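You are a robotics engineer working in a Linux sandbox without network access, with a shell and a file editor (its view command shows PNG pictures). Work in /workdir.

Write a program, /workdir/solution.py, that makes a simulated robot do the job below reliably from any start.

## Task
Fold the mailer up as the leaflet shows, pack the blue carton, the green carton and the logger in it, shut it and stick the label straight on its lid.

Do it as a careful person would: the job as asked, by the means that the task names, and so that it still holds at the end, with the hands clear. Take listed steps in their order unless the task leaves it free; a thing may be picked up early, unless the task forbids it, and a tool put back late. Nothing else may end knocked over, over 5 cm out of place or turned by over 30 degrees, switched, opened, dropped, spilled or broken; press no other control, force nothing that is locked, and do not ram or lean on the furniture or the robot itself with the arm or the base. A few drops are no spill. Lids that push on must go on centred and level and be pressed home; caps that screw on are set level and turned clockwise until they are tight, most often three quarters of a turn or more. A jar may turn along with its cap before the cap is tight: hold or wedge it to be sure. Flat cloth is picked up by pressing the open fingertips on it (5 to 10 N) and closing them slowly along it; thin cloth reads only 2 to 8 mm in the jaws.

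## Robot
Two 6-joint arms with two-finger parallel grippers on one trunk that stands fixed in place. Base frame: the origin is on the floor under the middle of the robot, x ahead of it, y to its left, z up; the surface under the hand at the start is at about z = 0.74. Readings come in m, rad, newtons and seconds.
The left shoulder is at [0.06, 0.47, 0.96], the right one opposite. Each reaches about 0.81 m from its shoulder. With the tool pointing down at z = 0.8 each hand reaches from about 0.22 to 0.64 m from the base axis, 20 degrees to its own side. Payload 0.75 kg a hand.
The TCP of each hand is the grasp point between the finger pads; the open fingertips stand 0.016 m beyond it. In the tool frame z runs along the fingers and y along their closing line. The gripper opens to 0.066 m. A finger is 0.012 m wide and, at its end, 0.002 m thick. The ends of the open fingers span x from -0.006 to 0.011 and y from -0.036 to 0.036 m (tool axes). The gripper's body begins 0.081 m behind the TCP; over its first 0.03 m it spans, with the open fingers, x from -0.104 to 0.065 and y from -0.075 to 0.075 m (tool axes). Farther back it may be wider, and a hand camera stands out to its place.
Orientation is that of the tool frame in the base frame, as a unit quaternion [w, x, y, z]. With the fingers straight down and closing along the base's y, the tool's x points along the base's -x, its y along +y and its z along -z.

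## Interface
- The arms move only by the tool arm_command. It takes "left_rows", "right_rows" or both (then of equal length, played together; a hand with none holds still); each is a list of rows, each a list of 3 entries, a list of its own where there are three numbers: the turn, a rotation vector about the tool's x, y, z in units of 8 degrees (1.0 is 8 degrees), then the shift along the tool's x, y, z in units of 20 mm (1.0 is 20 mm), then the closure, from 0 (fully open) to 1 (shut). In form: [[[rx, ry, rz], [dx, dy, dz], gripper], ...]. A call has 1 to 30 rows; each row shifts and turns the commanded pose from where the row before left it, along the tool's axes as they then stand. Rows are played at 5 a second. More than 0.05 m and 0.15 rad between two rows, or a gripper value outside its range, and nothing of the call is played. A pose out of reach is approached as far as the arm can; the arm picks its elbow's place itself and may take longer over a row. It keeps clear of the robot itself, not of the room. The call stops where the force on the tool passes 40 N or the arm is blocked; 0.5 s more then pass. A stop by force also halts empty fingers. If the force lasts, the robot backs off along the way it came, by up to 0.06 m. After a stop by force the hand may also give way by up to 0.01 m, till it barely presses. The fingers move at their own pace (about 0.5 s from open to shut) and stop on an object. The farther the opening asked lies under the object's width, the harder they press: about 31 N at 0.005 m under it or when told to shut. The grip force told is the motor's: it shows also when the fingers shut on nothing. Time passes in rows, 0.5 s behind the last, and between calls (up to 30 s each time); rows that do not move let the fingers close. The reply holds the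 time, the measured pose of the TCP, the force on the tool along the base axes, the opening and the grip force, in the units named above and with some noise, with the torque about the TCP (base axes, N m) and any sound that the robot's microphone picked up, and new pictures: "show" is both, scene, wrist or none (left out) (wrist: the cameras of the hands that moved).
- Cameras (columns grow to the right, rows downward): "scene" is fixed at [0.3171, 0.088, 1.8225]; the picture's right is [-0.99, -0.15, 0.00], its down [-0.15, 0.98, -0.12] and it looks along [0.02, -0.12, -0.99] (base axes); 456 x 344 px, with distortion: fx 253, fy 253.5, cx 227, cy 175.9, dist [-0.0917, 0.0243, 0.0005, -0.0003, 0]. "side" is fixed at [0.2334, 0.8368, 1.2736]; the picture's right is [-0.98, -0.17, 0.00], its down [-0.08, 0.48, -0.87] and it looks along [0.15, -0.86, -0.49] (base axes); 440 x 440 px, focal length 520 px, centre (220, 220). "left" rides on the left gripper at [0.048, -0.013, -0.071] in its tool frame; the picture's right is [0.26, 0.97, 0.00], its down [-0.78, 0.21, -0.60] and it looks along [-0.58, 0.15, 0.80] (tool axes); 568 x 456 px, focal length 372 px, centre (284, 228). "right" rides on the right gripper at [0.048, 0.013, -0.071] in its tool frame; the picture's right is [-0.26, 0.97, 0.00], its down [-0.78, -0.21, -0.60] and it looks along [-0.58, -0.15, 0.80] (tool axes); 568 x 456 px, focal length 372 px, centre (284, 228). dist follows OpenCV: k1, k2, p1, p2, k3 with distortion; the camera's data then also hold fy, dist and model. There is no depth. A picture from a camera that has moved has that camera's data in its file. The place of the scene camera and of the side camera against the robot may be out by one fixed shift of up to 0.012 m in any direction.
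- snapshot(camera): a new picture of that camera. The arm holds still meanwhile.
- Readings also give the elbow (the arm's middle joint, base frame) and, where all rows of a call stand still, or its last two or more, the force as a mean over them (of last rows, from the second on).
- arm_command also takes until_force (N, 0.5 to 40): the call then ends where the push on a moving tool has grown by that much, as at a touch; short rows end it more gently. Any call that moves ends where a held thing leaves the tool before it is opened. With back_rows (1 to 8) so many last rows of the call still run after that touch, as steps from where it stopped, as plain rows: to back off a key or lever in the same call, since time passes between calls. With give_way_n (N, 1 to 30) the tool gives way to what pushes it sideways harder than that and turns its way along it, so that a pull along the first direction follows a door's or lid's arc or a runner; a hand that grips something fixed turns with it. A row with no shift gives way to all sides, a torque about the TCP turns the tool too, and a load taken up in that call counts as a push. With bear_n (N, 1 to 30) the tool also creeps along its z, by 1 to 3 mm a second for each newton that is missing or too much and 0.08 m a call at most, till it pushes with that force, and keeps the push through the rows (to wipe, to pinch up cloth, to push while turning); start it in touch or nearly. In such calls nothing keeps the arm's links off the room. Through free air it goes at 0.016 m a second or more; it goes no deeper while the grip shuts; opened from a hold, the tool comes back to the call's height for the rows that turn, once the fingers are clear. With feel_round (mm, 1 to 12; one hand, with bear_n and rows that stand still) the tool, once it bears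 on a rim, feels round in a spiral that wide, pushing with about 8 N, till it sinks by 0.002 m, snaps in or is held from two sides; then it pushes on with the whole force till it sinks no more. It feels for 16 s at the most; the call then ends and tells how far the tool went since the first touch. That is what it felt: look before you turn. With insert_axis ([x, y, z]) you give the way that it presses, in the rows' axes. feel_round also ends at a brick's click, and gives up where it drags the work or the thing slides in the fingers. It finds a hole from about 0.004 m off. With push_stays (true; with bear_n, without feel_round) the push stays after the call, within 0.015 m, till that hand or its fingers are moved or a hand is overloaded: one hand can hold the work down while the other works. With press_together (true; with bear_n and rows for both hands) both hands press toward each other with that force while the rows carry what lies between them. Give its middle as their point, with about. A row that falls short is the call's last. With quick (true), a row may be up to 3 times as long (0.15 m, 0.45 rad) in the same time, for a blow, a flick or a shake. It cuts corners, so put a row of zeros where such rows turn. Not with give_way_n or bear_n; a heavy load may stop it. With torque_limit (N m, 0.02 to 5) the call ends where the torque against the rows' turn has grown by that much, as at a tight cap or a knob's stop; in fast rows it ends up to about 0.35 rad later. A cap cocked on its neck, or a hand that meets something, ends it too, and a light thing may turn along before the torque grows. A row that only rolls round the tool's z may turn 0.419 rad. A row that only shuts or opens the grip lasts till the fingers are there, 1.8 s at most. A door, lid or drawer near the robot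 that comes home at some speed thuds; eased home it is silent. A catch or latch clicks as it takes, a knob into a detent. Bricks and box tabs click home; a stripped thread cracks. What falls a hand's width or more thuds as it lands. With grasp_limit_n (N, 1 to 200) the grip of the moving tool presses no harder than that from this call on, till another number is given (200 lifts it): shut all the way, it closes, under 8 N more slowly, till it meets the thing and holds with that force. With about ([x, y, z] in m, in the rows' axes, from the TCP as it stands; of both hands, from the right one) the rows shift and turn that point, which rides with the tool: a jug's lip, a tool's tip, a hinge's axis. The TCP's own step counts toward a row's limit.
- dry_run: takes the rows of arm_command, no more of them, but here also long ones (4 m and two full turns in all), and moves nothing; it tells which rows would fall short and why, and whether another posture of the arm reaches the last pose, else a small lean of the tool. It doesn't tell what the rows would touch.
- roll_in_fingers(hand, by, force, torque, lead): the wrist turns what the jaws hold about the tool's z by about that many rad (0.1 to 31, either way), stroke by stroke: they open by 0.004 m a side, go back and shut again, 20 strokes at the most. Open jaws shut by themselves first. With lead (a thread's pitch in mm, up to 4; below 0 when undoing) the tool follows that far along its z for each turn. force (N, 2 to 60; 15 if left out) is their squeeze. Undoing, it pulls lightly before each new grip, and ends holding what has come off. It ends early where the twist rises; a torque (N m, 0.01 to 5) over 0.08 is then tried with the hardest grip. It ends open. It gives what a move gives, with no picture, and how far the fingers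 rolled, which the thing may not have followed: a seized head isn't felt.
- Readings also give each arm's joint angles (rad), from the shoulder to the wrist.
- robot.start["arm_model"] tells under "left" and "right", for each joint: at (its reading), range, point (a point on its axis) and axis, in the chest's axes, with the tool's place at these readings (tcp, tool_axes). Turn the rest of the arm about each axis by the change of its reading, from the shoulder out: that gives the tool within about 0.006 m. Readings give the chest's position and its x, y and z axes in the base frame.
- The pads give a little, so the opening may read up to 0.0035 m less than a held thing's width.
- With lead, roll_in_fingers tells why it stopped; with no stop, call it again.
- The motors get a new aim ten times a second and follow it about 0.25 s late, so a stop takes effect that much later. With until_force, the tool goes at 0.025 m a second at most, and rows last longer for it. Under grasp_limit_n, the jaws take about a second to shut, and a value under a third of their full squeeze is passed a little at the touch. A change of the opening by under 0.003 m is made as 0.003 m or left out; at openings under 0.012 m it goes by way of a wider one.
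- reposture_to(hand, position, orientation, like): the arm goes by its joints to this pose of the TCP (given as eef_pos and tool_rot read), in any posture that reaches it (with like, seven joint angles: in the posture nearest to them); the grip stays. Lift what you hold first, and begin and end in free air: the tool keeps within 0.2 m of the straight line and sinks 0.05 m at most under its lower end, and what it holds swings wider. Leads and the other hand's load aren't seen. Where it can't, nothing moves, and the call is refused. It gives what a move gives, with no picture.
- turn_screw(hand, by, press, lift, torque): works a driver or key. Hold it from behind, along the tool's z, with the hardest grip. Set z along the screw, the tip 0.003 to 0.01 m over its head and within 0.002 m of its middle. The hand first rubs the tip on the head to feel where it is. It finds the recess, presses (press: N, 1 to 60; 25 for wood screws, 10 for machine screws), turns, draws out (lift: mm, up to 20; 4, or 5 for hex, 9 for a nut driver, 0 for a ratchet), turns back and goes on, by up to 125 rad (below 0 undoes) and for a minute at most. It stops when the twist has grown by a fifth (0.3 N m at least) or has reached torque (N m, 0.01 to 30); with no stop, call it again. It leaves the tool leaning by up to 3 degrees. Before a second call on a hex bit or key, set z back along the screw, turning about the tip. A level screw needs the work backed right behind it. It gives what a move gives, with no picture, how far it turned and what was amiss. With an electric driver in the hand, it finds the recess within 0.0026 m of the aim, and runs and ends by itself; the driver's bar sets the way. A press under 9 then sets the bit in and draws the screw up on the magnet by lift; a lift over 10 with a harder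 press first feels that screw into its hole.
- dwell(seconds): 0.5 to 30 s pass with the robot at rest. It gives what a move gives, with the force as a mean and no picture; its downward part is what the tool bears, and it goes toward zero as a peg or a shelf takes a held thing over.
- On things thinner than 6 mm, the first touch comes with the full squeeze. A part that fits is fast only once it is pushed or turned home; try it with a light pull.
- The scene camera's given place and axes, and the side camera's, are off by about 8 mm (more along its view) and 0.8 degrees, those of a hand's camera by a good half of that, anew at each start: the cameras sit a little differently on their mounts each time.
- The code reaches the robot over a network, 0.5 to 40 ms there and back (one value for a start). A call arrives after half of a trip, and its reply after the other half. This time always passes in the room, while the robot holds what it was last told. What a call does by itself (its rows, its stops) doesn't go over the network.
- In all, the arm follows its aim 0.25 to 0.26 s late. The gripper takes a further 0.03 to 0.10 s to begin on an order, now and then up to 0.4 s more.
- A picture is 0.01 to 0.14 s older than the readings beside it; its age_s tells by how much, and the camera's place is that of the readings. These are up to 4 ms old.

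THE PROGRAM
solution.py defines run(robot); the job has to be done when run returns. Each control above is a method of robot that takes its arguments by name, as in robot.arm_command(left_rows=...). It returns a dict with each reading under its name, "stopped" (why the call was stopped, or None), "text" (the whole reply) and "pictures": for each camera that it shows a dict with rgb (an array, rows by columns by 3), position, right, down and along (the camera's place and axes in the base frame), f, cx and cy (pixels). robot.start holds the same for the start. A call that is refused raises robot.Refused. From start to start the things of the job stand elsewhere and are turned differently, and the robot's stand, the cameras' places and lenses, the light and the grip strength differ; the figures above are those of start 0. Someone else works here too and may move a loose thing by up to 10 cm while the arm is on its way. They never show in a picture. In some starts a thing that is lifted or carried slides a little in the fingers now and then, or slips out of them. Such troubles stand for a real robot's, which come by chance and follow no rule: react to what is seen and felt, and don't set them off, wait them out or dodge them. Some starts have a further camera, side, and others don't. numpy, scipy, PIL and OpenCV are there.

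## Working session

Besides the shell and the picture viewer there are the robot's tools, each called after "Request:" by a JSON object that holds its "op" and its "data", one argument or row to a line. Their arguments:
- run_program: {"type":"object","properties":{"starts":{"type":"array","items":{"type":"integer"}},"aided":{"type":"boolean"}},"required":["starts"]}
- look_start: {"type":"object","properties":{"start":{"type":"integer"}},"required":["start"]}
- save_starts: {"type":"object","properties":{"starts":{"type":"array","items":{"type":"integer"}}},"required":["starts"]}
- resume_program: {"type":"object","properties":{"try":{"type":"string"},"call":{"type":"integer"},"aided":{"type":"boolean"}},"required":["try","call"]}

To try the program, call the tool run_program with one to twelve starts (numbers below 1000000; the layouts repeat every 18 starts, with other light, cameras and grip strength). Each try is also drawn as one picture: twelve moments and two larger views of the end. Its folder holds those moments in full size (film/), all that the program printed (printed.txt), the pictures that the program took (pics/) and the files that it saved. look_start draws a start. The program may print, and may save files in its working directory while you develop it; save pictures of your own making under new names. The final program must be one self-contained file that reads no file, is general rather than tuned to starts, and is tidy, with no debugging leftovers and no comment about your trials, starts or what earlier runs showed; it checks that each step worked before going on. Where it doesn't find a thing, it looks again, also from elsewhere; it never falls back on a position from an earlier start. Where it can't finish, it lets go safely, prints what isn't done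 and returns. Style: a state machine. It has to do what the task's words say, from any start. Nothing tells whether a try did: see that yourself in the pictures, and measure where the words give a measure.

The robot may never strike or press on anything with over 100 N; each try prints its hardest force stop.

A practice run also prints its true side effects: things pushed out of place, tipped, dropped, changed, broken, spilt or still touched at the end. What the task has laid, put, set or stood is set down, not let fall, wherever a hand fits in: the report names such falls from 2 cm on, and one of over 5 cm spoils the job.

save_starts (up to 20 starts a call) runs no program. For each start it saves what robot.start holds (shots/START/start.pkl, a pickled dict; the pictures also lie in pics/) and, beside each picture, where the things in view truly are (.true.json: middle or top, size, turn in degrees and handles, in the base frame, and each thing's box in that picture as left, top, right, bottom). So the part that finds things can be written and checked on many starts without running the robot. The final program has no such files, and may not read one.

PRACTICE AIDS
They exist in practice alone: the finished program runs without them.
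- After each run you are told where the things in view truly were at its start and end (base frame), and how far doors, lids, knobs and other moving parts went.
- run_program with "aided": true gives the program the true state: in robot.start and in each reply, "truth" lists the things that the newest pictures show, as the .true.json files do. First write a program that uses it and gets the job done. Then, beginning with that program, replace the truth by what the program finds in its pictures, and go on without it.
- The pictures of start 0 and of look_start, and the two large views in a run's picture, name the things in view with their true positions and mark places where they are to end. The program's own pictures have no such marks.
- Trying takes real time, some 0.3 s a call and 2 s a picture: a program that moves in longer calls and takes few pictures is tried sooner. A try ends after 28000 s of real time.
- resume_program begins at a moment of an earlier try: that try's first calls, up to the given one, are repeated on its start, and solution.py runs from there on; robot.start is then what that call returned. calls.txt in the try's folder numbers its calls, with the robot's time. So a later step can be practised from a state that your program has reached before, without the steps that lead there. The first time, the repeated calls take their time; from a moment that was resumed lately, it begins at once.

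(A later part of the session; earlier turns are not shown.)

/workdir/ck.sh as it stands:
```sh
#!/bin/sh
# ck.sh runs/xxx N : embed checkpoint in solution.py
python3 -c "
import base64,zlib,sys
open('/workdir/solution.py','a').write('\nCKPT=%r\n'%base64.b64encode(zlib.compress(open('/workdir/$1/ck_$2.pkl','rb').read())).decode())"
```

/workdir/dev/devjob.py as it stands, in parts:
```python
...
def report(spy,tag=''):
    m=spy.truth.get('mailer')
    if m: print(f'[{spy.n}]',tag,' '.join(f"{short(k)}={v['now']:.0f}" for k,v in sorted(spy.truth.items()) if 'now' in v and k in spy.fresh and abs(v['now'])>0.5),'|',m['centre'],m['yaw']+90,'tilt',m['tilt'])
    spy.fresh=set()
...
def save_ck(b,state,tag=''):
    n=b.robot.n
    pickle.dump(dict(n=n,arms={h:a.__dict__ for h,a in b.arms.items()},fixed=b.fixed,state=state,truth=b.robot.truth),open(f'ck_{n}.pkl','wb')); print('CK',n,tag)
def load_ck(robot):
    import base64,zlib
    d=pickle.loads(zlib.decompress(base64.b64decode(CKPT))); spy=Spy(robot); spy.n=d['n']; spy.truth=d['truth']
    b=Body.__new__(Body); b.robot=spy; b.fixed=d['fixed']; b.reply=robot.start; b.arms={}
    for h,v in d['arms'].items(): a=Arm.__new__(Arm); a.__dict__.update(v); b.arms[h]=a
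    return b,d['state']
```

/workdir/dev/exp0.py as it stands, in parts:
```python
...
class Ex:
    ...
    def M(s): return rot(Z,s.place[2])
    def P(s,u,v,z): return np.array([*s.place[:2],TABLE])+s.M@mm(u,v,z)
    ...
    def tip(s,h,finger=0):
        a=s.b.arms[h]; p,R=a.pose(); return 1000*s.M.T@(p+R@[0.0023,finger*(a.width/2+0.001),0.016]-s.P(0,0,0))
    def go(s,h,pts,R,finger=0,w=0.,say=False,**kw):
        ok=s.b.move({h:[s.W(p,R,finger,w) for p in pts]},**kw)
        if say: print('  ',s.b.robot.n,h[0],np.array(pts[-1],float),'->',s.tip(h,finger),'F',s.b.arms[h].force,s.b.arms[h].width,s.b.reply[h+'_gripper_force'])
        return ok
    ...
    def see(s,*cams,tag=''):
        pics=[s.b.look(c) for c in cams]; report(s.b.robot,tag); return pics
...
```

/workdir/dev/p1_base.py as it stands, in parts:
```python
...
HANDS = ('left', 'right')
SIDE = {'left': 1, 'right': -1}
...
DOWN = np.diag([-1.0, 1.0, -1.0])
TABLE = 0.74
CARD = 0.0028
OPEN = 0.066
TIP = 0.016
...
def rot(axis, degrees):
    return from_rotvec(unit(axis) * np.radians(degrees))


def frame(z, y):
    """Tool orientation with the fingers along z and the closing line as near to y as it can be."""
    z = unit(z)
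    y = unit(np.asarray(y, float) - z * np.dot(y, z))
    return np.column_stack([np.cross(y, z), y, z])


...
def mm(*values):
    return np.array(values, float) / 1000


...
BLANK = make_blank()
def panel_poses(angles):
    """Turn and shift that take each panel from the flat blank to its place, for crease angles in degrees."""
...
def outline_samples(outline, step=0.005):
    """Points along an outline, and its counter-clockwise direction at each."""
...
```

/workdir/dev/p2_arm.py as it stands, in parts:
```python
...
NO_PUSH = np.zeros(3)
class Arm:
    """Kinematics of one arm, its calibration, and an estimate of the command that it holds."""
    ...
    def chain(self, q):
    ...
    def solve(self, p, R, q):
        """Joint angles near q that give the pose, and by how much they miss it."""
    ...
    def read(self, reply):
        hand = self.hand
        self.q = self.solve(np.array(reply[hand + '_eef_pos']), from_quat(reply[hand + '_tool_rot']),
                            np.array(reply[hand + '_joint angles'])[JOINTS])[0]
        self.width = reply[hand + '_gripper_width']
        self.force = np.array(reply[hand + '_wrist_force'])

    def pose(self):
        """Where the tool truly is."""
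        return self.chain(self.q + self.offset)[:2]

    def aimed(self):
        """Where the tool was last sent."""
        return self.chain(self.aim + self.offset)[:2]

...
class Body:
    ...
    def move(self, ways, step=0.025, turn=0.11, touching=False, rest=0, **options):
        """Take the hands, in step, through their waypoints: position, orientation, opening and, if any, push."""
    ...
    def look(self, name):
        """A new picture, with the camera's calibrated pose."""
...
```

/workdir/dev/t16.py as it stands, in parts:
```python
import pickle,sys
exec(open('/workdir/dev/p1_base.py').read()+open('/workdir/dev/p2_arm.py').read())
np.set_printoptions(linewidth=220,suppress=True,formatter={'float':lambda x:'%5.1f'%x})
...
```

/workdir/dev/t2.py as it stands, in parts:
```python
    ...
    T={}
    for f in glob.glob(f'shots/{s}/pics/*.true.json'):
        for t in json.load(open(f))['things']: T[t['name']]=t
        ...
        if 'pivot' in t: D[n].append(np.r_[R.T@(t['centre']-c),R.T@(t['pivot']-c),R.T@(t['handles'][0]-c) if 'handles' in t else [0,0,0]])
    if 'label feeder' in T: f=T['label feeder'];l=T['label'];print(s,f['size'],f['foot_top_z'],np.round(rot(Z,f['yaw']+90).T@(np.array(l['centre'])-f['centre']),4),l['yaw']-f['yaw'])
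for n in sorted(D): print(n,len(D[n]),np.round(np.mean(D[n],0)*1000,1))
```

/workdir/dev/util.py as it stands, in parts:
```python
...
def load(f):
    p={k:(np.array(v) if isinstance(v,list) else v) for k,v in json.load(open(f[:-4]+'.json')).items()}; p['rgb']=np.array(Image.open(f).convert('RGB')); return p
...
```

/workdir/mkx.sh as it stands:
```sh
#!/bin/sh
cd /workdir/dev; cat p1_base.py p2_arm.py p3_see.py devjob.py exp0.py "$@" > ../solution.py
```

Request:
{"op": "resume_program", "data": {
  "try": "runs/014_start17",
  "call": 28,
  "aided": true
}}

```text
start 17: the program ran to its end; ended at 97 s after 48 calls; force stops 0; side effects: wj mailer is still touched; picture: runs/016_start17/film.png
truly, at the start (base frame, m): mailer middle [0.34, 0.048, 0.741], turned -90.0 degrees; blue carton middle [0.439, 0.474, 0.763], turned -26.0 degrees; mailer inside top [0.344, 0.048, 0.743], turned -90.0 degrees; green carton middle [0.406, 0.407, 0.758], turned -26.0 degrees; logger middle [0.374, 0.342, 0.757], turned -26.0 degrees; label middle [0.359, -0.316, 0.815], turned -83.0 degrees; mailer front wall middle [0.258, 0.048, 0.741], turned to -0.0 degrees (shut 90.0, open 0.0); mailer right front ear middle [0.26, -0.068, 0.741], turned to -0.0 degrees (shut 90.0, open 0.0); mailer right outer wall middle [0.34, -0.075, 0.741], turned to -0.0 degrees (shut 90.0, open 0.0); mailer right wall top middle [0.34, -0.106, 0.741], turned to 0.0 degrees (shut 90.0, open 0.0); mailer back wall middle [0.421, 0.049, 0.741], turned to -0.0 degrees (shut 90.0, open 0.0); mailer right inner wall middle [0.34, -0.136, 0.741], turned to 0.0 degrees (shut 90.0, open 0.0); mailer right back ear middle [0.42, -0.067, 0.741], turned to 0.0 degrees (shut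 90.0, open 0.0); mailer left front ear middle [0.259, 0.164, 0.741], turned to -0.0 degrees (shut 90.0, open 0.0); mailer left outer wall middle [0.339, 0.172, 0.741], turned to -0.0 degrees (shut 90.0, open 0.0); mailer left wall top middle [0.339, 0.203, 0.741], turned to 0.0 degrees (shut 90.0, open 0.0)
truly, at the end (base frame, m): mailer middle [0.343, 0.05, 0.741], turned -87.0 degrees; blue carton middle [0.439, 0.474, 0.763], turned -26.0 degrees; mailer inside top [0.347, 0.05, 0.743], turned -87.0 degrees; green carton middle [0.406, 0.407, 0.758], turned -26.0 degrees; logger middle [0.374, 0.342, 0.757], turned -26.0 degrees; label middle [0.359, -0.316, 0.815], turned -83.0 degrees; mailer right back ear middle [0.428, -0.044, 0.764], turned to 75.4 degrees (shut 90.0, open 0.0); mailer back wall middle [0.425, 0.054, 0.741], turned to 0.0 degrees (shut 90.0, open 0.0); mailer right outer wall middle [0.349, -0.073, 0.742], turned to 0.2 degrees (shut 90.0, open 0.0); mailer right wall top middle [0.351, -0.104, 0.742], turned to -0.0 degrees (shut 90.0, open 0.0); mailer left outer wall middle [0.337, 0.174, 0.742], turned to 0.3 degrees (shut 90.0, open 0.0); mailer left back ear middle [0.417, 0.17, 0.742], turned to 0.1 degrees (shut 90.0, open 0.0); mailer right inner wall middle [0.352, -0.134, 0.742], turned to -0.0 degrees (shut 90.0, open 0.0); mailer right lid wing middle [0.51, -0.046, 0.742], turned to 0.0 degrees (shut 90.0, open 0.0); mailer front wall middle [0.262, 0.046, 0.742], turned to 0.1 degrees (shut 90.0, open 0.0); mailer left wall top middle [0.335, 0.204, 0.742], turned to -0.0 degrees (shut 90.0, open 0.0)
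truly, parts that move: mailer front wall turns from 90 (shut) to 0 (open) degrees: -0 at the start, -0 to 0.1 on the way, 0.1 at the end; mailer right front ear turns from 90 (shut) to 0 (open) degrees: -0 at the start, -0 to -0 on the way, -0 at the end; mailer right outer wall turns from 90 (shut) to 0 (open) degrees: -0 at the start, -0 to 0.2 on the way, 0.2 at the end; mailer right wall top turns from 90 (shut) to 0 (open) degrees: 0 at the start, 0 to 0 on the way, -0 at the end; mailer back wall turns from 90 (shut) to 0 (open) degrees: -0 at the start, -0 to 0.1 on the way, 0 at the end; mailer right inner wall turns from 90 (shut) to 0 (open) degrees: 0 at the start, 0 to 0 on the way, -0 at the end; mailer right back ear turns from 90 (shut) to 0 (open) degrees: 0 at the start, 0 to 147.5 on the way, 75.4 at the end; mailer left front ear turns from 90 (shut) to 0 (open) degrees: -0 at the start, -0 to -0 on the way, 0 at the end
0.   -4.] -> [  77.2 -145.3   -2.2] F [ 7.8  8.1 12.1] 0.0657 0.1
   31 r [  77.  -142.    -2.2    0.     6.    -2. ] -> [  77.4 -141.    -0.8] F [-1.7 -6.9 -3. ] 0.066 0.1
[32]  Rbear=1 | [0.34, 0.049, 0.741] 0.0 tilt 0
   33 r [  77.  -142.    -0.5    0.     6.    -0.2] -> [  78.2 -140.8    0.5] F [-1.7 -7.5 -5.8] 0.066 0.2
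[34]  Rbear=2 | [0.34, 0.049, 0.741] 1.0 tilt 0
   35 r [  77.  -141.9    1.3    0.     6.    -0.4] -> [  78.  -140.6    1.1] F [-1.1 -7.4 -5.4] 0.066 0.3
[36]  Rbear=3 | [0.34, 0.049, 0.741] 1.0 tilt 0
   37 r [  77.  -141.7    3.     0.     6.    -0.6] -> [  78.3 -140.7    1.8] F [-0.4 -6.3 -7. ] 0.066 0.2
[38]  Rbear=4 | [0.34, 0.049, 0.741] 1.0 tilt 0
   39 r [  77.  -141.4    5.6    0.     5.9   -0.9] -> [  78.4 -140.3    4.1] F [ 3.6 -3.4 -6.5] 0.066 0.3
[40]  Rbear=6 | [0.34, 0.049, 0.741] 1.0 tilt 0
   41 r [  77.  -140.9    8.1    0.     5.9   -1.2] -> [  78.5 -139.8    7. ] F [ 3.3 -1.9 -6.3] 0.066 0.6
[42]  Rbear=10 | [0.34, 0.049, 0.741] 1.0 tilt 0
   43 r [  77.  -140.1   11.5    0.     5.8   -1.7] -> [  78.7 -139.    10.9] F [ 4.1 -1.  -6.8] 0.066 0.5
[44]  Rbear=15 | [0.34, 0.049, 0.741] 1.0 tilt 0
   45 r [  77.  -139.    14.8    0.     5.6   -2.1] -> [  78.6 -138.7   12.9] F [ 1.  -4.2 -5.5] 0.066 0.1
[46]  Rbear=17 | [0.34, 0.049, 0.741] 1.0 tilt 0
   47 r [  77.  -137.4   18.8    0.     5.4   -2.5] -> [  78.5 -136.9   17.6] F [ 0.6 -4.1 -4.8] 0.066 0.4
[48]  Rbear=22 | [0.34, 0.049, 0.741] 1.0 tilt 0
   49 r [  77.  -135.4   22.6    0.     5.2   -3. ] -> [  78.7 -135.9   20.4] F [ 1.7 -4.6 -5.9] 0.066 0.1
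[50]  Rbear=26 | [0.34, 0.049, 0.741] 1.0 tilt 0
   51 r [  77.  -127.5   32.9    0.     1.4   -1.4] -> [  74.  -125.6   31.7] F [ -9.2 -10.5   0.8] 0.066 0.0
[53]  Rbear=8 | [0.34, 0.049, 0.741] 1.0 tilt 0
   54 r [  77. -150.   35.] -> [  79.4 -150.9   36.8] F [ 9.5 10.3 -4.4] 0.066 0.2
[55]  Rbear=8 | [0.34, 0.049, 0.741] 1.0 tilt 0
[57] at 60 Rbear=50 | [0.343, 0.05, 0.741] 3.0 tilt 0
[59] free Rbear=26 | [0.343, 0.05, 0.741] 3.0 tilt 0
[61] at 90 Rbear=83 | [0.343, 0.05, 0.741] 3.0 tilt 0
[63] free Rbear=40 | [0.343, 0.05, 0.741] 3.0 tilt 0
[65] at 110 Rbear=103 | [0.343, 0.05, 0.741] 3.0 tilt 0
[67] free Rbear=51 | [0.343, 0.05, 0.741] 3.0 tilt 0
[69] at 130 Rbear=125 | [0.343, 0.05, 0.741] 3.0 tilt 0
[71] free Rbear=63 | [0.343, 0.05, 0.741] 3.0 tilt 0
[73] at 150 Rbear=148 | [0.343, 0.05, 0.741] 3.0 tilt 0
[75] free Rbear=75 | [0.343, 0.05, 0.741] 3.0 tilt 0
[76]  Rbear=75 | [0.343, 0.05, 0.741] 3.0 tilt 0
```

```bash
cd /workdir
python3 - <<'E'
import json,glob,numpy as np,cv2,pickle
exec(open('dev/p1_base.py').read())
W=np.zeros((3*300,6*260,3),np.uint8)+255
for s in range(18):
    T={}
    for f in glob.glob(f'shots/{s}/pics/*.true.json'):
        for t in json.load(open(f))['things']: T[t['name']]=t
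    m,l,g=T['mailer'],T['label'],T['green carton']; f=T.get('label feeder')
    print(s,'M',m['centre'][:2],m['yaw']+90,'L',l['centre'][:2],l['yaw'],'G',g['centre'][:2],g['yaw'],f and (f['centre'],f.get('size')))
    o=np.array([(s%6)*260+130,(s//6)*300+270])
    px=lambda P:np.round(o+np.stack([-P[:,1],-P[:,0]],1)*250*[1,1.0]).astype(np.int32)
    for p in BLANK.values(): cv2.polylines(W,[px(p[3]@rot(Z,m['yaw']+90).T+m['centre'])],True,(120,120,0),1)
    box=lambda c,a,b,yaw:np.array([[a,b,0],[a,-b,0],[-a,-b,0],[-a,b,0]])/2@rot(Z,yaw).T+c
    cv2.polylines(W,[px(box(g['centre'],.13,.23,g['yaw']))],True,(0,0,0),1)
    cv2.polylines(W,[px(box(l['centre'],.06,.09,l['yaw']))],True,(0,0,255),1)
    cv2.polylines(W,[px(box(l['centre']+rot(Z,l['yaw'])@[0,0.038,0],.11,.11,l['yaw']))],True,(0,0,0),1)
    cv2.polylines(W,[px(np.array([[.19,.5,0],[.19,-.5,0]]))],False,(200,0,0),1)
    cv2.putText(W,str(s),tuple(o+[-5,-10]),0,.5,(0,0,0))
cv2.imwrite('v/a.png',W)
E
```

```text
0 M [0.334, -0.028] -24.0 L [0.395, -0.325] -70.0 G [0.348, 0.332] 86.0 None
1 M [0.327, 0.029] -38.0 L [0.306, -0.38] -72.0 G [0.378, 0.353] 98.0 None
2 M [0.353, 0.07] -2.0 L [0.416, -0.32] -66.0 G [0.431, 0.429] 73.0 None
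3 M [0.365, -0.015] -27.0 L [0.451, -0.387] -75.0 G [0.401, 0.32] 72.0 None
4 M [0.324, -0.04] -36.0 L [0.337, -0.311] -104.0 G [0.381, 0.357] -174.0 None
5 M [0.283, 0.015] 0.0 L [0.35, -0.379] -61.0 G [0.303, 0.328] -94.0 None
6 M [0.331, 0.071] 0.0 L [0.39, -0.273] -80.0 G [0.436, 0.42] 32.0 None
7 M [0.339, -0.003] 8.0 L [0.378, -0.356] -75.0 G [0.397, 0.352] -21.0 None
8 M [0.273, 0.053] -31.0 L [0.293, -0.31] -89.0 G [0.342, 0.373] -69.0 None
9 M [0.372, 0.025] -12.0 L [0.361, -0.253] -118.0 G [0.442, 0.423] -105.0 None
10 M [0.258, 0.022] 15.0 L [0.335, -0.298] -75.0 G [0.324, 0.382] 116.0 None
11 M [0.32, -0.01] -17.0 L [0.404, -0.356] -81.0 G [0.357, 0.357] -19.0 None
12 M [0.333, 0.111] 1.0 L [0.388, -0.255] -101.0 G [0.394, 0.43] -97.0 None
13 M [0.385, 0.016] 34.0 L [0.353, -0.304] -97.0 G [0.404, 0.353] -105.0 None
14 M [0.339, 0.022] 21.0 L [0.392, -0.294] -119.0 G [0.346, 0.384] 11.0 None
15 M [0.28, -0.017] 16.0 L [0.301, -0.357] -89.0 G [0.314, 0.371] -43.0 None
16 M [0.319, -0.008] -12.0 L [0.363, -0.378] -87.0 G [0.4, 0.334] 71.0 None
17 M [0.34, 0.048] 0.0 L [0.359, -0.316] -83.0 G [0.406, 0.407] -26.0 None
```

View /workdir/v/a.png

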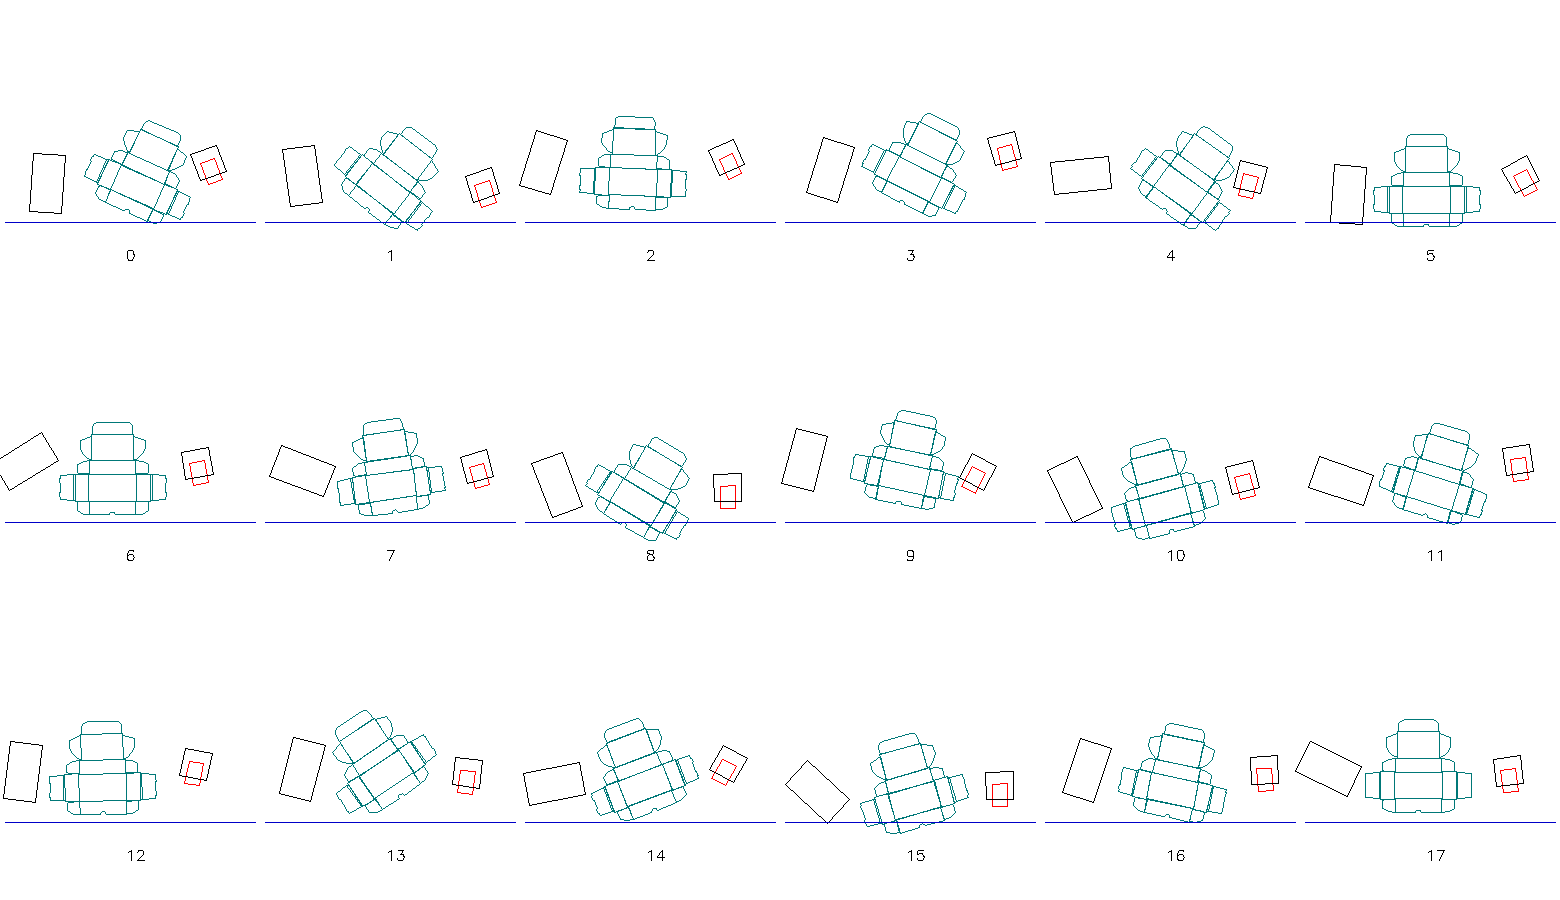

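View /workdir/runs/016_start17/film.png

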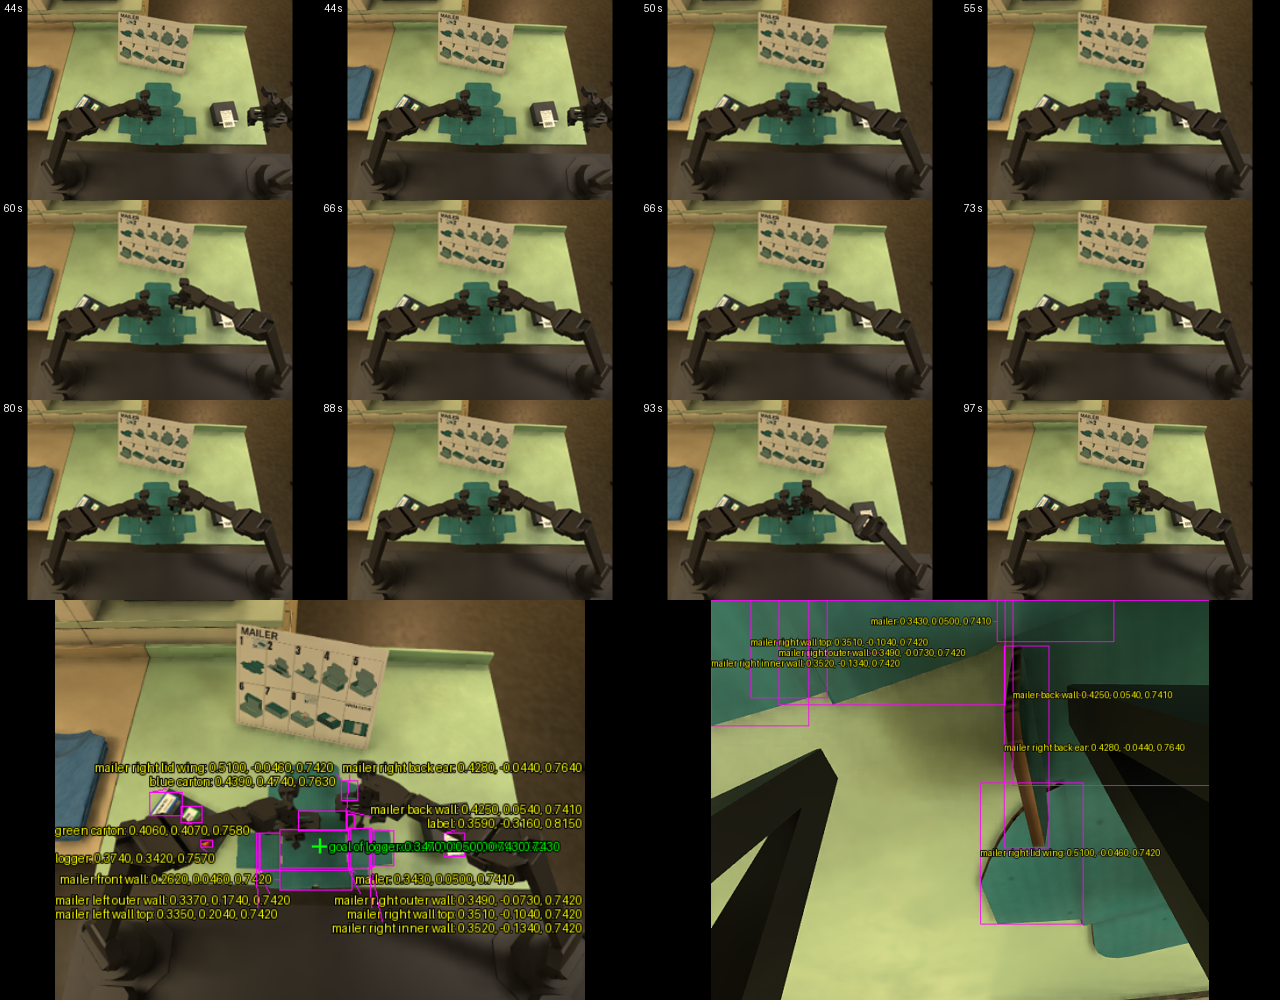

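```bash
cd /workdir; cat >> dev/exp0.py <<'E'
def dr(a): return np.cos(np.radians(a)),np.sin(np.radians(a))
def now(b,n): return b.robot.truth['mailer '+n]['now']
E
cat > dev/e11.py <<'E'
def run(robot):
    b,place=load_ck(robot); e=Ex(b,place); v=-45
    R=frame([0.087,0.15,-1],X); w=OPEN; f=10
    e.go('right',[(-116,v,120),(-115,v,10)],R,-1,w)
    e.go('right',[(-114,v,-1),(-114,v,-2,0,0,-4)],R,-1,w,say=True,step=0.002,touching=True); z0=e.tip('right',-1)[2]
    def arc(a,r,f): c,s=dr(a); return (-54-r*c,v,z0+r*s,f*c,0,-f*s)
    e.go('right',[(-109,v,z0,2,0,-2),(-109,v,z0,f,0,-3)],R,-1,w,say=True,step=0.002,touching=True); e.see('right')
    for a in (3,6,10,15,20,25,30,40,50,60):
        e.go('right',[arc(a,55,f)],R,-1,w,say=True,step=0.003,touching=True); e.see('right','scene')
    e.go('right',[arc(30,55,0),(-115,v,10)],R,-1,w,say=True,step=0.005); e.see('right','scene')
    save_ck(b,e.place)
E
./mkx.sh e11.py; ./ck.sh runs/014_start17 28
```

```text
(no output)
```

Request:
{"op": "resume_program", "data": {
  "try": "runs/014_start17",
  "call": 28,
  "aided": true
}}

```text
start 17: the program ran to its end; ended at 66 s after 37 calls; force stops 0; side effects: wj mailer is still touched; picture: runs/017_start17/film.png
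truly, at the start (base frame, m): mailer middle [0.34, 0.048, 0.741], turned -90.0 degrees; blue carton middle [0.439, 0.474, 0.763], turned -26.0 degrees; mailer inside top [0.344, 0.048, 0.743], turned -90.0 degrees; green carton middle [0.406, 0.407, 0.758], turned -26.0 degrees; logger middle [0.374, 0.342, 0.757], turned -26.0 degrees; label middle [0.359, -0.316, 0.815], turned -83.0 degrees; mailer front wall middle [0.258, 0.048, 0.741], turned to -0.0 degrees (shut 90.0, open 0.0); mailer right front ear middle [0.26, -0.068, 0.741], turned to -0.0 degrees (shut 90.0, open 0.0); mailer right outer wall middle [0.34, -0.075, 0.741], turned to -0.0 degrees (shut 90.0, open 0.0); mailer right wall top middle [0.34, -0.106, 0.741], turned to 0.0 degrees (shut 90.0, open 0.0); mailer back wall middle [0.421, 0.049, 0.741], turned to -0.0 degrees (shut 90.0, open 0.0); mailer right inner wall middle [0.34, -0.136, 0.741], turned to 0.0 degrees (shut 90.0, open 0.0); mailer right back ear middle [0.42, -0.067, 0.741], turned to 0.0 degrees (shut 90.0, open 0.0); mailer left front ear middle [0.259, 0.164, 0.741], turned to -0.0 degrees (shut 90.0, open 0.0); mailer left outer wall middle [0.339, 0.172, 0.741], turned to -0.0 degrees (shut 90.0, open 0.0); mailer left wall top middle [0.339, 0.203, 0.741], turned to 0.0 degrees (shut 90.0, open 0.0)
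truly, at the end (base frame, m): mailer middle [0.346, 0.05, 0.741], turned -87.0 degrees; blue carton middle [0.439, 0.474, 0.763], turned -26.0 degrees; mailer inside top [0.35, 0.05, 0.743], turned -87.0 degrees; green carton middle [0.406, 0.407, 0.758], turned -26.0 degrees; logger middle [0.374, 0.342, 0.757], turned -26.0 degrees; label middle [0.359, -0.316, 0.815], turned -83.0 degrees; mailer front wall middle [0.265, 0.045, 0.742], turned to 0.0 degrees (shut 90.0, open 0.0); mailer back wall middle [0.427, 0.054, 0.742], turned to 0.1 degrees (shut 90.0, open 0.0); mailer right front ear middle [0.272, -0.071, 0.742], turned to 0.0 degrees (shut 90.0, open 0.0); mailer left outer wall middle [0.339, 0.173, 0.742], turned to 0.9 degrees (shut 90.0, open 0.0); mailer left back ear middle [0.419, 0.17, 0.742], turned to 0.0 degrees (shut 90.0, open 0.0); mailer right outer wall middle [0.353, -0.073, 0.742], turned to 0.2 degrees (shut 90.0, open 0.0); mailer left wall top middle [0.337, 0.204, 0.742], turned to -0.0 degrees (shut 90.0, open 0.0); mailer right wall top middle [0.355, -0.104, 0.742], turned to -0.0 degrees (shut 90.0, open 0.0); mailer lid middle [0.507, 0.059, 0.742], turned to -0.2 degrees (shut 90.0, open 0.0); mailer left front ear middle [0.259, 0.161, 0.742], turned to 0.0 degrees (shut 90.0, open 0.0)
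truly, parts that move: mailer front wall turns from 90 (shut) to 0 (open) degrees: -0 at the start, -0 to 9.7 on the way, 0 at the end; mailer right front ear turns from 90 (shut) to 0 (open) degrees: -0 at the start, -0 to -0 on the way, 0 at the end; mailer right outer wall turns from 90 (shut) to 0 (open) degrees: -0 at the start, -0 to 0.2 on the way, 0.2 at the end; mailer right wall top turns from 90 (shut) to 0 (open) degrees: 0 at the start, 0 to 0 on the way, -0 at the end; mailer back wall turns from 90 (shut) to 0 (open) degrees: -0 at the start, -0 to 0.2 on the way, 0.1 at the end; mailer right inner wall turns from 90 (shut) to 0 (open) degrees: 0 at the start, 0 to 0 on the way, -0 at the end; mailer right back ear turns from 90 (shut) to 0 (open) degrees: 0 at the start, 0 to 0 on the way, 0 at the end; mailer left front ear turns from 90 (shut) to 0 (open) degrees: -0 at the start, -0 to -0 on the way, 0 at the end
   > 30 right hand out of reach, approached as far as the arm can: row 7 (row 7: the arm would meet the robot's body; short by 0.015 m and 0.035 rad)
   30 r [-114.  -45.   -2.    0.    0.   -4.] -> [-114.4  -45.3   10.5] F [ 0.  -1.2  4.2] 0.066 0.1
   31 r [-109.   -45.    10.5   10.     0.    -3. ] -> [-105.8  -53.1    0.5] F [-12.8 -12.5   2.6] 0.066 0.0
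[32]  Louter=1 | [0.344, 0.05, 0.741] 2.0 tilt 0
   33 r [-108.9  -45.    13.3   10.     0.    -0.5] -> [-104.5  -53.7    1.5] F [-8.8 -2.1 -7.8] 0.066 0.5
[35]  front=2 Louter=1 | [0.345, 0.05, 0.741] 2.0 tilt 0
   36 r [-108.7  -45.    16.2    9.9    0.    -1. ] -> [-104.3  -53.7    3.5] F [-7.2 -0.9 -7.8] 0.066 0.2
[38]  front=4 Louter=1 | [0.345, 0.05, 0.741] 2.0 tilt 0
   39 r [-108.2  -45.    20.     9.8    0.    -1.7] -> [-103.7  -53.9    6. ] F [-5.7  3.3 -8.9] 0.066 0.6
[41]  front=6 Louter=1 | [0.345, 0.05, 0.741] 3.0 tilt 0
   42 r [-107.1  -45.    24.7    9.7    0.    -2.6] -> [-102.5  -54.5    9.4] F [-5.7  1.2 -9.5] 0.066 0.6
[44]  front=10 Louter=1 | [0.345, 0.05, 0.742] 3.0 tilt 0
   45 r [-105.7  -45.    29.3    9.4    0.    -3.4] -> [-83.6 -56.8  19. ] F [ 0.8 -0.2 -4.7] 0.066 0.1
[47]  Louter=1 | [0.346, 0.05, 0.741] 3.0 tilt 0
   48 r [-103.8  -45.    33.7    9.1    0.    -4.2] -> [-75.3 -59.4  23.7] F [ 0.9  0.6 -6. ] 0.066 0.0
[50]  Louter=1 | [0.346, 0.05, 0.741] 3.0 tilt 0
   51 r [-101.6  -45.    38.     8.7    0.    -5. ] -> [-75.3 -60.1  26.2] F [-0.3 -0.1 -5.4] 0.066 0.1
[53]  Louter=1 | [0.346, 0.05, 0.741] 3.0 tilt 0
   54 r [-96.1 -45.   45.8   7.7   0.   -6.4] -> [-74.  -61.   30.6] F [ 1.1  0.7 -6.3] 0.066 0.0
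[56]  Louter=1 | [0.346, 0.05, 0.741] 3.0 tilt 0
   57 r [-89.4 -45.   52.6   6.4   0.   -7.7] -> [-71.4 -60.2  36. ] F [-0.8  0.2 -5.1] 0.066 0.1
[59]  Louter=1 | [0.346, 0.05, 0.741] 3.0 tilt 0
   60 r [-81.5 -45.   58.1   5.    0.   -8.7] -> [-68.9 -61.3  37.8] F [ -5.1 -10.5   1. ] 0.066 0.1
[62]  Louter=1 | [0.346, 0.05, 0.741] 3.0 tilt 0
   > 63 right hand out of reach, approached as far as the arm can: row 12 (row 12: the arm would meet the robot's body; short by 0.005 m and 0.0 rad)
   63 r [-115.  -45.   10.] -> [-111.3  -49.3   10. ] F [2.1 2.8 2.6] 0.066 0.1
[65]  Louter=1 | [0.346, 0.05, 0.741] 3.0 tilt 0
CK 65
```

```bash
cd /workdir
cat > dev/chk.py <<'E'
"""dev: clearance checker. poses in the mailer frame."""
import pickle
from scipy.spatial import ConvexHull
exec(open('/workdir/dev/p1_base.py').read()+open('/workdir/dev/p2_arm.py').read())
np.set_printoptions(linewidth=200,suppress=True,precision=1)
START=pickle.load(open('/workdir/shots/17/start.pkl','rb'))
ARMS={h:Arm(START,h) for h in HANDS}
def boxp(x0,x1,y0,y1,z0,z1): return np.array([[x,y,z] for x in(x0,x1) for y in(y0,y1) for z in(z0,z1)],float)
def parts(w):
    h=w*500; P={}
    for s in(-1,1):
        P['f%+d'%s]=np.vstack([boxp(-3,7.5,h+0.5,h+2.5,16,16),boxp(-13.5,13.2,h+3,h+16,-14,-14),boxp(-26,20,h+6,h+32,-50,-50),boxp(-30,20,h+6,h+42,-81,-81)])*[1,s,1]
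    P['body']=boxp(-35,20,-75,75,-135,-81); P['d405']=boxp(-108,-35,-25,25,-135,-84); P['cam']=boxp(20,65,-28,28,-111,-71); P['wrist']=boxp(-35,35,-35,35,-230,-135)
    return {k:v/1000 for k,v in P.items()}
def surf(V,step=0.006):
    H=ConvexHull(V); out=[]
    for a,b,c in V[H.simplices]:
        n=max(2,int(max(np.linalg.norm(a-b),np.linalg.norm(a-c),np.linalg.norm(b-c))/step)+1)
        out+=[a+(b-a)*i/n+(c-a)*j/n for i in range(n+1) for j in range(n+1-i)]
    return np.array(out)
GRID={}
for n,p in BLANK.items():
    o=p[3]; g=np.stack(np.meshgrid(np.arange(o[:,0].min(),o[:,0].max(),.003),np.arange(o[:,1].min(),o[:,1].max(),.003)),-1).reshape(-1,2)
    g=[q for q in g if cv2.pointPolygonTest((o[:,:2]*1000).astype(np.float32),tuple(q*1000),False)>0]
    g=np.vstack([np.c_[g,np.full(len(g),CARD/2)],outline_samples(o,0.0015)[0]]); GRID[n]=np.vstack([g+Z*CARD/2,g-Z*CARD/2])
def short(n): return n.replace('right ','R').replace('left ','L').replace('front ear','fear').replace('back ear','bear')
def both(**k): return {s+' '+n.replace('fear','front ear').replace('bear','back ear'):v for n,v in k.items() for s in HANDS}
def check(hand,W,angles,place=(0.365,0.02,0),other=None,lim=8,tag='',extra={}):
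    p,R,w=W[:3]; M=rot(Z,place[2]); o=np.array([*place[:2],TABLE]); out=[]
    pl,Rl=M.T@(p-o),M.T@R; poses=panel_poses(angles)
    obs={n:(GRID[n]@poses[n][0].T+poses[n][1],GRID[n]) for n in BLANK}
    if other is not None:
        P=np.vstack([surf(V) for V in parts(other[2]).values()]); P=(P@other[1].T+other[0]-o)@M; obs['HAND']=(P,P)
    for n,P in extra.items(): obs[n]=(P,P)
    hulls={k:ConvexHull(V).equations for k,V in parts(w).items()}
    for n,(P,flat) in obs.items():
        L=(P-pl)@Rl; best=(1e9,)
        for k,E in hulls.items():
            d=(L@E[:,:3].T+E[:,3]).max(1); i=d.argmin()
            if d[i]<best[0]: best=(d[i],k,i)
        d,k,i=best
        if d*1000<(lim if n!='HAND' else 25): out.append(f"{short(n)}:{d*1000:.0f}[{k} z{L[i,2]*1000:.0f} @{flat[i,0]*1000:.0f},{flat[i,1]*1000:.0f}]")
    V=np.vstack([V for k,V in parts(w).items() if k[0]!='f'])@R.T+p
    low=(V[:,2].min()-TABLE)*1000; S=np.vstack([surf(V,0.02) for V in parts(w).values()])@R.T+p
    pl=np.maximum(S[:,0]-0.19,S[:,2]-0.84).min()*1000
    a=ARMS[hand]; a.q,miss=a.solve(p,R,a.q)
    wr=a.chain(a.q)[2]; reach=np.linalg.norm(wr[4]-wr[1])
    print(tag,hand[0],'reach %.3f'%reach,'MISS %.0f'%(miss*1000) if miss>1e-3 else '','q',np.round(a.q[3:],1),'low %.0f'%low if low<90 else '','plate %.0f'%pl if pl<30 else '',' '.join(out))
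def grip(hand,place,tip,tilt,opening=0.0,finger=0):
    S=np.diag([1.0,SIDE[hand],1.0]); M=rot(Z,place[2])
    R=M@S@rot(X,-tilt[0])@rot(Y,-tilt[1])@DOWN@rot(Z,tilt[2])@S
    return np.array([*place[:2],TABLE])+M@S@mm(*tip)-R@[0.0023,SIDE[hand]*finger*(opening/2+0.001),TIP],R,opening
def dr(a): return np.cos(np.radians(a)),np.sin(np.radians(a))
E
cat > dev/t17.py <<'E'
exec(open('/workdir/dev/chk.py').read())
pl=(0.365,0.02,0)
H=grip('right',pl,(15,45,3),(25,10,0)); check('right',H,{},pl)
for t in ((5,0,0),(5,15,0),(5,25,0),(10,20,0)):
    check('left',grip('left',pl,(172,131,0),t,OPEN,1),{},pl,H,tag=str(t))
for th,r,v,off,t in ((12,90,116,10,(50,0,0)),(12,90,116,10,(50,0,-90)),(12,90,116,10,(50,0,90)),(30,80,100,8,(50,0,90)),(50,60,80,8,(50,0,90)),(70,50,70,8,(50,0,90)),(90,45,70,6,(50,0,90)),(120,45,70,6,(45,0,90)),(150,45,70,4,(40,0,90)),(168,45,70,2,(40,0,90))):
    c,s=dr(th); check('left',grip('left',pl,(54+r*c+off*s,v,1.4+r*s-off*c),t),{'back':th,'lid':min(th/5,8),'left wing':min(th*.6,15)},pl,H,tag=str((th,t)))
    if th>=90: check('right',H,{'back':th,'lid':8},pl)
E
python3 dev/t17.py; python3 -c "
import pickle;print(pickle.load(open('/workdir/shots/17/start.pkl','rb'))['arm_model']['left']['range'])"
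```

```text
 r reach 0.456  q [0.4 0.4 0.6] low 55  floor:-1[f-1 z14 @12,-48]
(5, 0, 0) l reach 0.584  q [0.1 1.2 0.6] low 87  lid:3[f-1 z19 @166,66] Lwing:0[f+1 z16 @168,130]
(5, 15, 0) l reach 0.540  q [-0.1  0.8  0.8] low 68  lid:2[f-1 z17 @166,63] Lwing:0[f+1 z16 @172,130]
(5, 25, 0) l reach 0.513  q [-0.4  0.6  1. ] low 53  lid:2[f-1 z18 @169,63] Lwing:0[f+1 z16 @172,130]
(10, 20, 0) l reach 0.515  q [-0.1  0.6  0.8] low 60  lid:6[f-1 z22 @166,66] Lwing:0[f+1 z16 @172,130]
(12, (50, 0, 0)) l reach 0.487  q [ 1.2  0.9 -0.5] low 15  Lwing:-5[f-1 z-8 @156,130]
(12, (50, 0, -90)) l reach 0.485  q [1.2 0.9 1. ] low -10  Lwing:-4[f-1 z-6 @156,130]
(12, (50, 0, 90)) l reach 0.485  q [ 1.2  0.9 -2.1] low 18  Lwing:-5[f+1 z-8 @156,130]
(30, (50, 0, 90)) l reach 0.473  q [ 1.2  0.8 -2.1] low 42  Lwing:-9[f+1 z-30 @166,130]
(50, (50, 0, 90)) l reach 0.455  q [ 1.3  0.8 -2.1] low 50  back:2[f-1 z7 @109,92] lid:-3[f-1 z5 @120,84] Lbear:3[f-1 z7 @107,93] Lwing:-12[f+1 z-61 @175,129]
(70, (50, 0, 90)) l reach 0.441  q [ 1.4  0.8 -2.1] low 54  back:-3[f-1 z3 @109,81] lid:-5[f-1 z-3 @114,84] tuck:1[d405 z-83 @253,75] Lbear:1[f-1 z-6 @107,93] Lwing:-7[f-1 z-23 @122,104]
(90, (50, 0, 90)) l reach 0.425  q [ 1.4  0.7 -2.2] low 54  back:-4[f-1 z-5 @109,89] lid:-5[f-1 z-11 @123,84] tuck:-1[d405 z-85 @248,78] Lbear:-1[f-1 z-7 @107,93] Lwing:-14[f-1 z-66 @166,123]
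 r reach 0.456  q [0.4 0.4 0.6] low 55  floor:-1[f-1 z14 @12,-48] lid:-13[d405 z-97 @170,-84] Rwing:-17[d405 z-117 @181,-109]
(120, (45, 0, 90)) l reach 0.412  q [ 1.3  0.6 -2.1] low 61  back:-1[f-1 z-1 @109,87] lid:0[f-1 z2 @109,84] Lbear:4[f-1 z-4 @107,93] Lwing:1[f-1 z-1 @112,85]
 r reach 0.456  q [0.4 0.4 0.6] low 55  floor:-1[f-1 z14 @12,-48] back:-5[f-1 z-42 @109,-92] lid:-15[f+1 z-64 @151,-60] tuck:2[wrist z-134 @227,-80] Rbear:-3[f-1 z-40 @106,-92] Rwing:-19[body z-101 @160,-130]
(150, (40, 0, 90)) l reach 0.404  q [ 1.3  0.6 -2. ] low 54  back:0[f-1 z13 @102,76] lid:2[f-1 z5 @109,84] Lwing:4[f-1 z3 @112,85]
 r reach 0.456  q [0.4 0.4 0.6] low 55  floor:-1[f-1 z14 @12,-48] back:-7[f-1 z-19 @108,-68] lid:-8[f-1 z-21 @112,-69] Rwing:-2[f-1 z-32 @122,-84]
(168, (40, 0, 90)) l reach 0.400  q [ 1.3  0.5 -2.1] low 39  floor:6[f-1 z20 @6,75] back:-1[f-1 z12 @102,76] lid:3[f-1 z6 @109,84] Lwing:5[f-1 z5 @112,85]
 r reach 0.456  q [0.4 0.4 0.6] low 55  floor:-1[f-1 z14 @12,-48] back:-3[f-1 z5 @96,-53] lid:2[f-1 z-5 @109,-66]
[[-3.05433, 3.05433], [-1.81514, 1.22173], [0.0, 0.0], [0.03491, 3.10669], [-3.05433, 3.05433], [-1.8326, 2.19911], [-3.05433, 3.05433]]
```

```bash
cd /workdir; cat > dev/exp1.py <<'E'
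def dr(a): return np.cos(np.radians(a)),np.sin(np.radians(a))
def now(b,n): return b.robot.truth['mailer '+n]['now']
class E2:
    def __init__(s,b,place): s.b=b; s.place=np.array(place,float)
    def W(s,hand,tip,tilt,opening=0.0,finger=0,place=None):
        place=s.place if place is None else place
        S=np.diag([1.0,SIDE[hand],1.0]); M=rot(Z,place[2])
        R=M@S@rot(X,-tilt[0])@rot(Y,-tilt[1])@DOWN@rot(Z,tilt[2])@S
        return np.array([*place[:2],TABLE])+M@S@mm(*tip[:3])-R@[0.0023,SIDE[hand]*finger*(opening/2+0.001),TIP],R,opening,(M@S@np.array(tip[3:],float) if len(tip)>3 else NO_PUSH)
    def tip(s,h,finger=0):
        a=s.b.arms[h]; p,R=a.pose(); return 1000*(rot(Z,s.place[2]).T@(p+R@[0.0023,SIDE[h]*finger*(a.width/2+0.001),TIP]-[*s.place[:2],TABLE]))*[1,SIDE[h],1]
    def go(s,h,pts,tilt,w=0.,finger=0,say=True,**kw):
        if not isinstance(tilt,list): tilt=[tilt]*len(pts)
        ok=s.b.move({h:[s.W(h,p,t,w,finger) for p,t in zip(pts,tilt)]},**kw)
        if say: print('  ',s.b.robot.n,h[0],np.array(pts[-1],float),'->',s.tip(h,finger),'F',s.b.arms[h].force,s.b.arms[h].width)
        return ok
    def see(s,*cams,tag=''):
        pics=[s.b.look(c) for c in cams]; report(s.b.robot,tag); return pics
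    def sync(s):
        s.see('scene'); m=s.b.robot.truth['mailer']; s.place=np.array([*m['centre'][:2],m['yaw']+90.])
    def hold(s,h,u,v,tilt,f=15,w=0.,z=100):
        s.go(h,[(u,v,z),(u,v,12)],tilt,w,say=False); s.go(h,[(u,v,1),(u,v,1,0,0,-f)],tilt,w,step=0.004,touching=True)
    def up(s,*hands,z=0.1):
        s.b.move({h:[(s.b.arms[h].aimed()[0],None,None),(s.b.arms[h].aimed()[0]+[0,0,z],None,None)] for h in hands},touching=True)
    def slide(s,goal,f=6):
        def W(h,z,f,t):
            pl=s.place+(goal-s.place)*t; p,_,w,F=s.W(h,(50,80,z,0,0,-f),(0,0,0),place=pl); R=s.W(h,(0,0,0),(20,10,0),place=goal)[1]
            return p+[0,0,-TIP]-R[:,2]*TIP,R,w,F
        s.b.move({h:[W(h,100,0,0),W(h,12,0,0)] for h in HANDS})
        s.b.move({h:[W(h,1,0,0),W(h,1,f,0)] for h in HANDS},step=0.004,touching=True)
        s.b.move({h:[W(h,1,f,t) for t in np.linspace(0.1,1,10)] for h in HANDS},step=0.006,touching=True,rest=2)
        s.place=goal; print([ (s.tip(h),s.b.arms[h].force) for h in HANDS]); s.up(*HANDS,z=0.08); s.sync()
E
cat > mkx.sh <<'E'
#!/bin/sh
cd /workdir/dev; cat p1_base.py p2_arm.py p3_see.py devjob.py exp0.py exp1.py "$@" > ../solution.py
E
cat > dev/e11.py <<'E'
def run(robot):
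    b,place=load_ck(robot); e=E2(b,place)
    e.slide(np.array([0.368,0.02,0.])); save_ck(b,e.place,'slid')
    e.hold('left',20,35,(25,0,0),20); e.sync()
    v=45; T=(10,4,-90); w=OPEN; f=12; g=1
    e.go('right',[(-116,v,100),(-115,v,10)],T,w,g)
    e.go('right',[(-114,v,-1),(-114,v,-2,0,0,-4)],T,w,g,step=0.002,touching=True); z0=e.tip('right',g)[2]
    def arc(a,r,f): c,s=dr(a); return (-54-r*c,v,z0+r*s,f*c,0,-f*s)
    e.go('right',[(-109,v,z0,2,0,-2),(-109,v,z0,f,0,-3)],T,w,g,step=0.002,touching=True); e.see('right')
    for a in (5,10,15,20,25,30,40,50):
        e.go('right',[arc(a,55,f)],T,w,g,step=0.003,touching=True); e.see('right','scene')
    e.go('right',[arc(25,55,3),arc(15,55,0),(-115,v,15)],T,w,g,step=0.005); e.see('right','scene')
    save_ck(b,e.place)
E
./mkx.sh e11.py; ./ck.sh runs/014_start17 25
```

```text
(no output)
```

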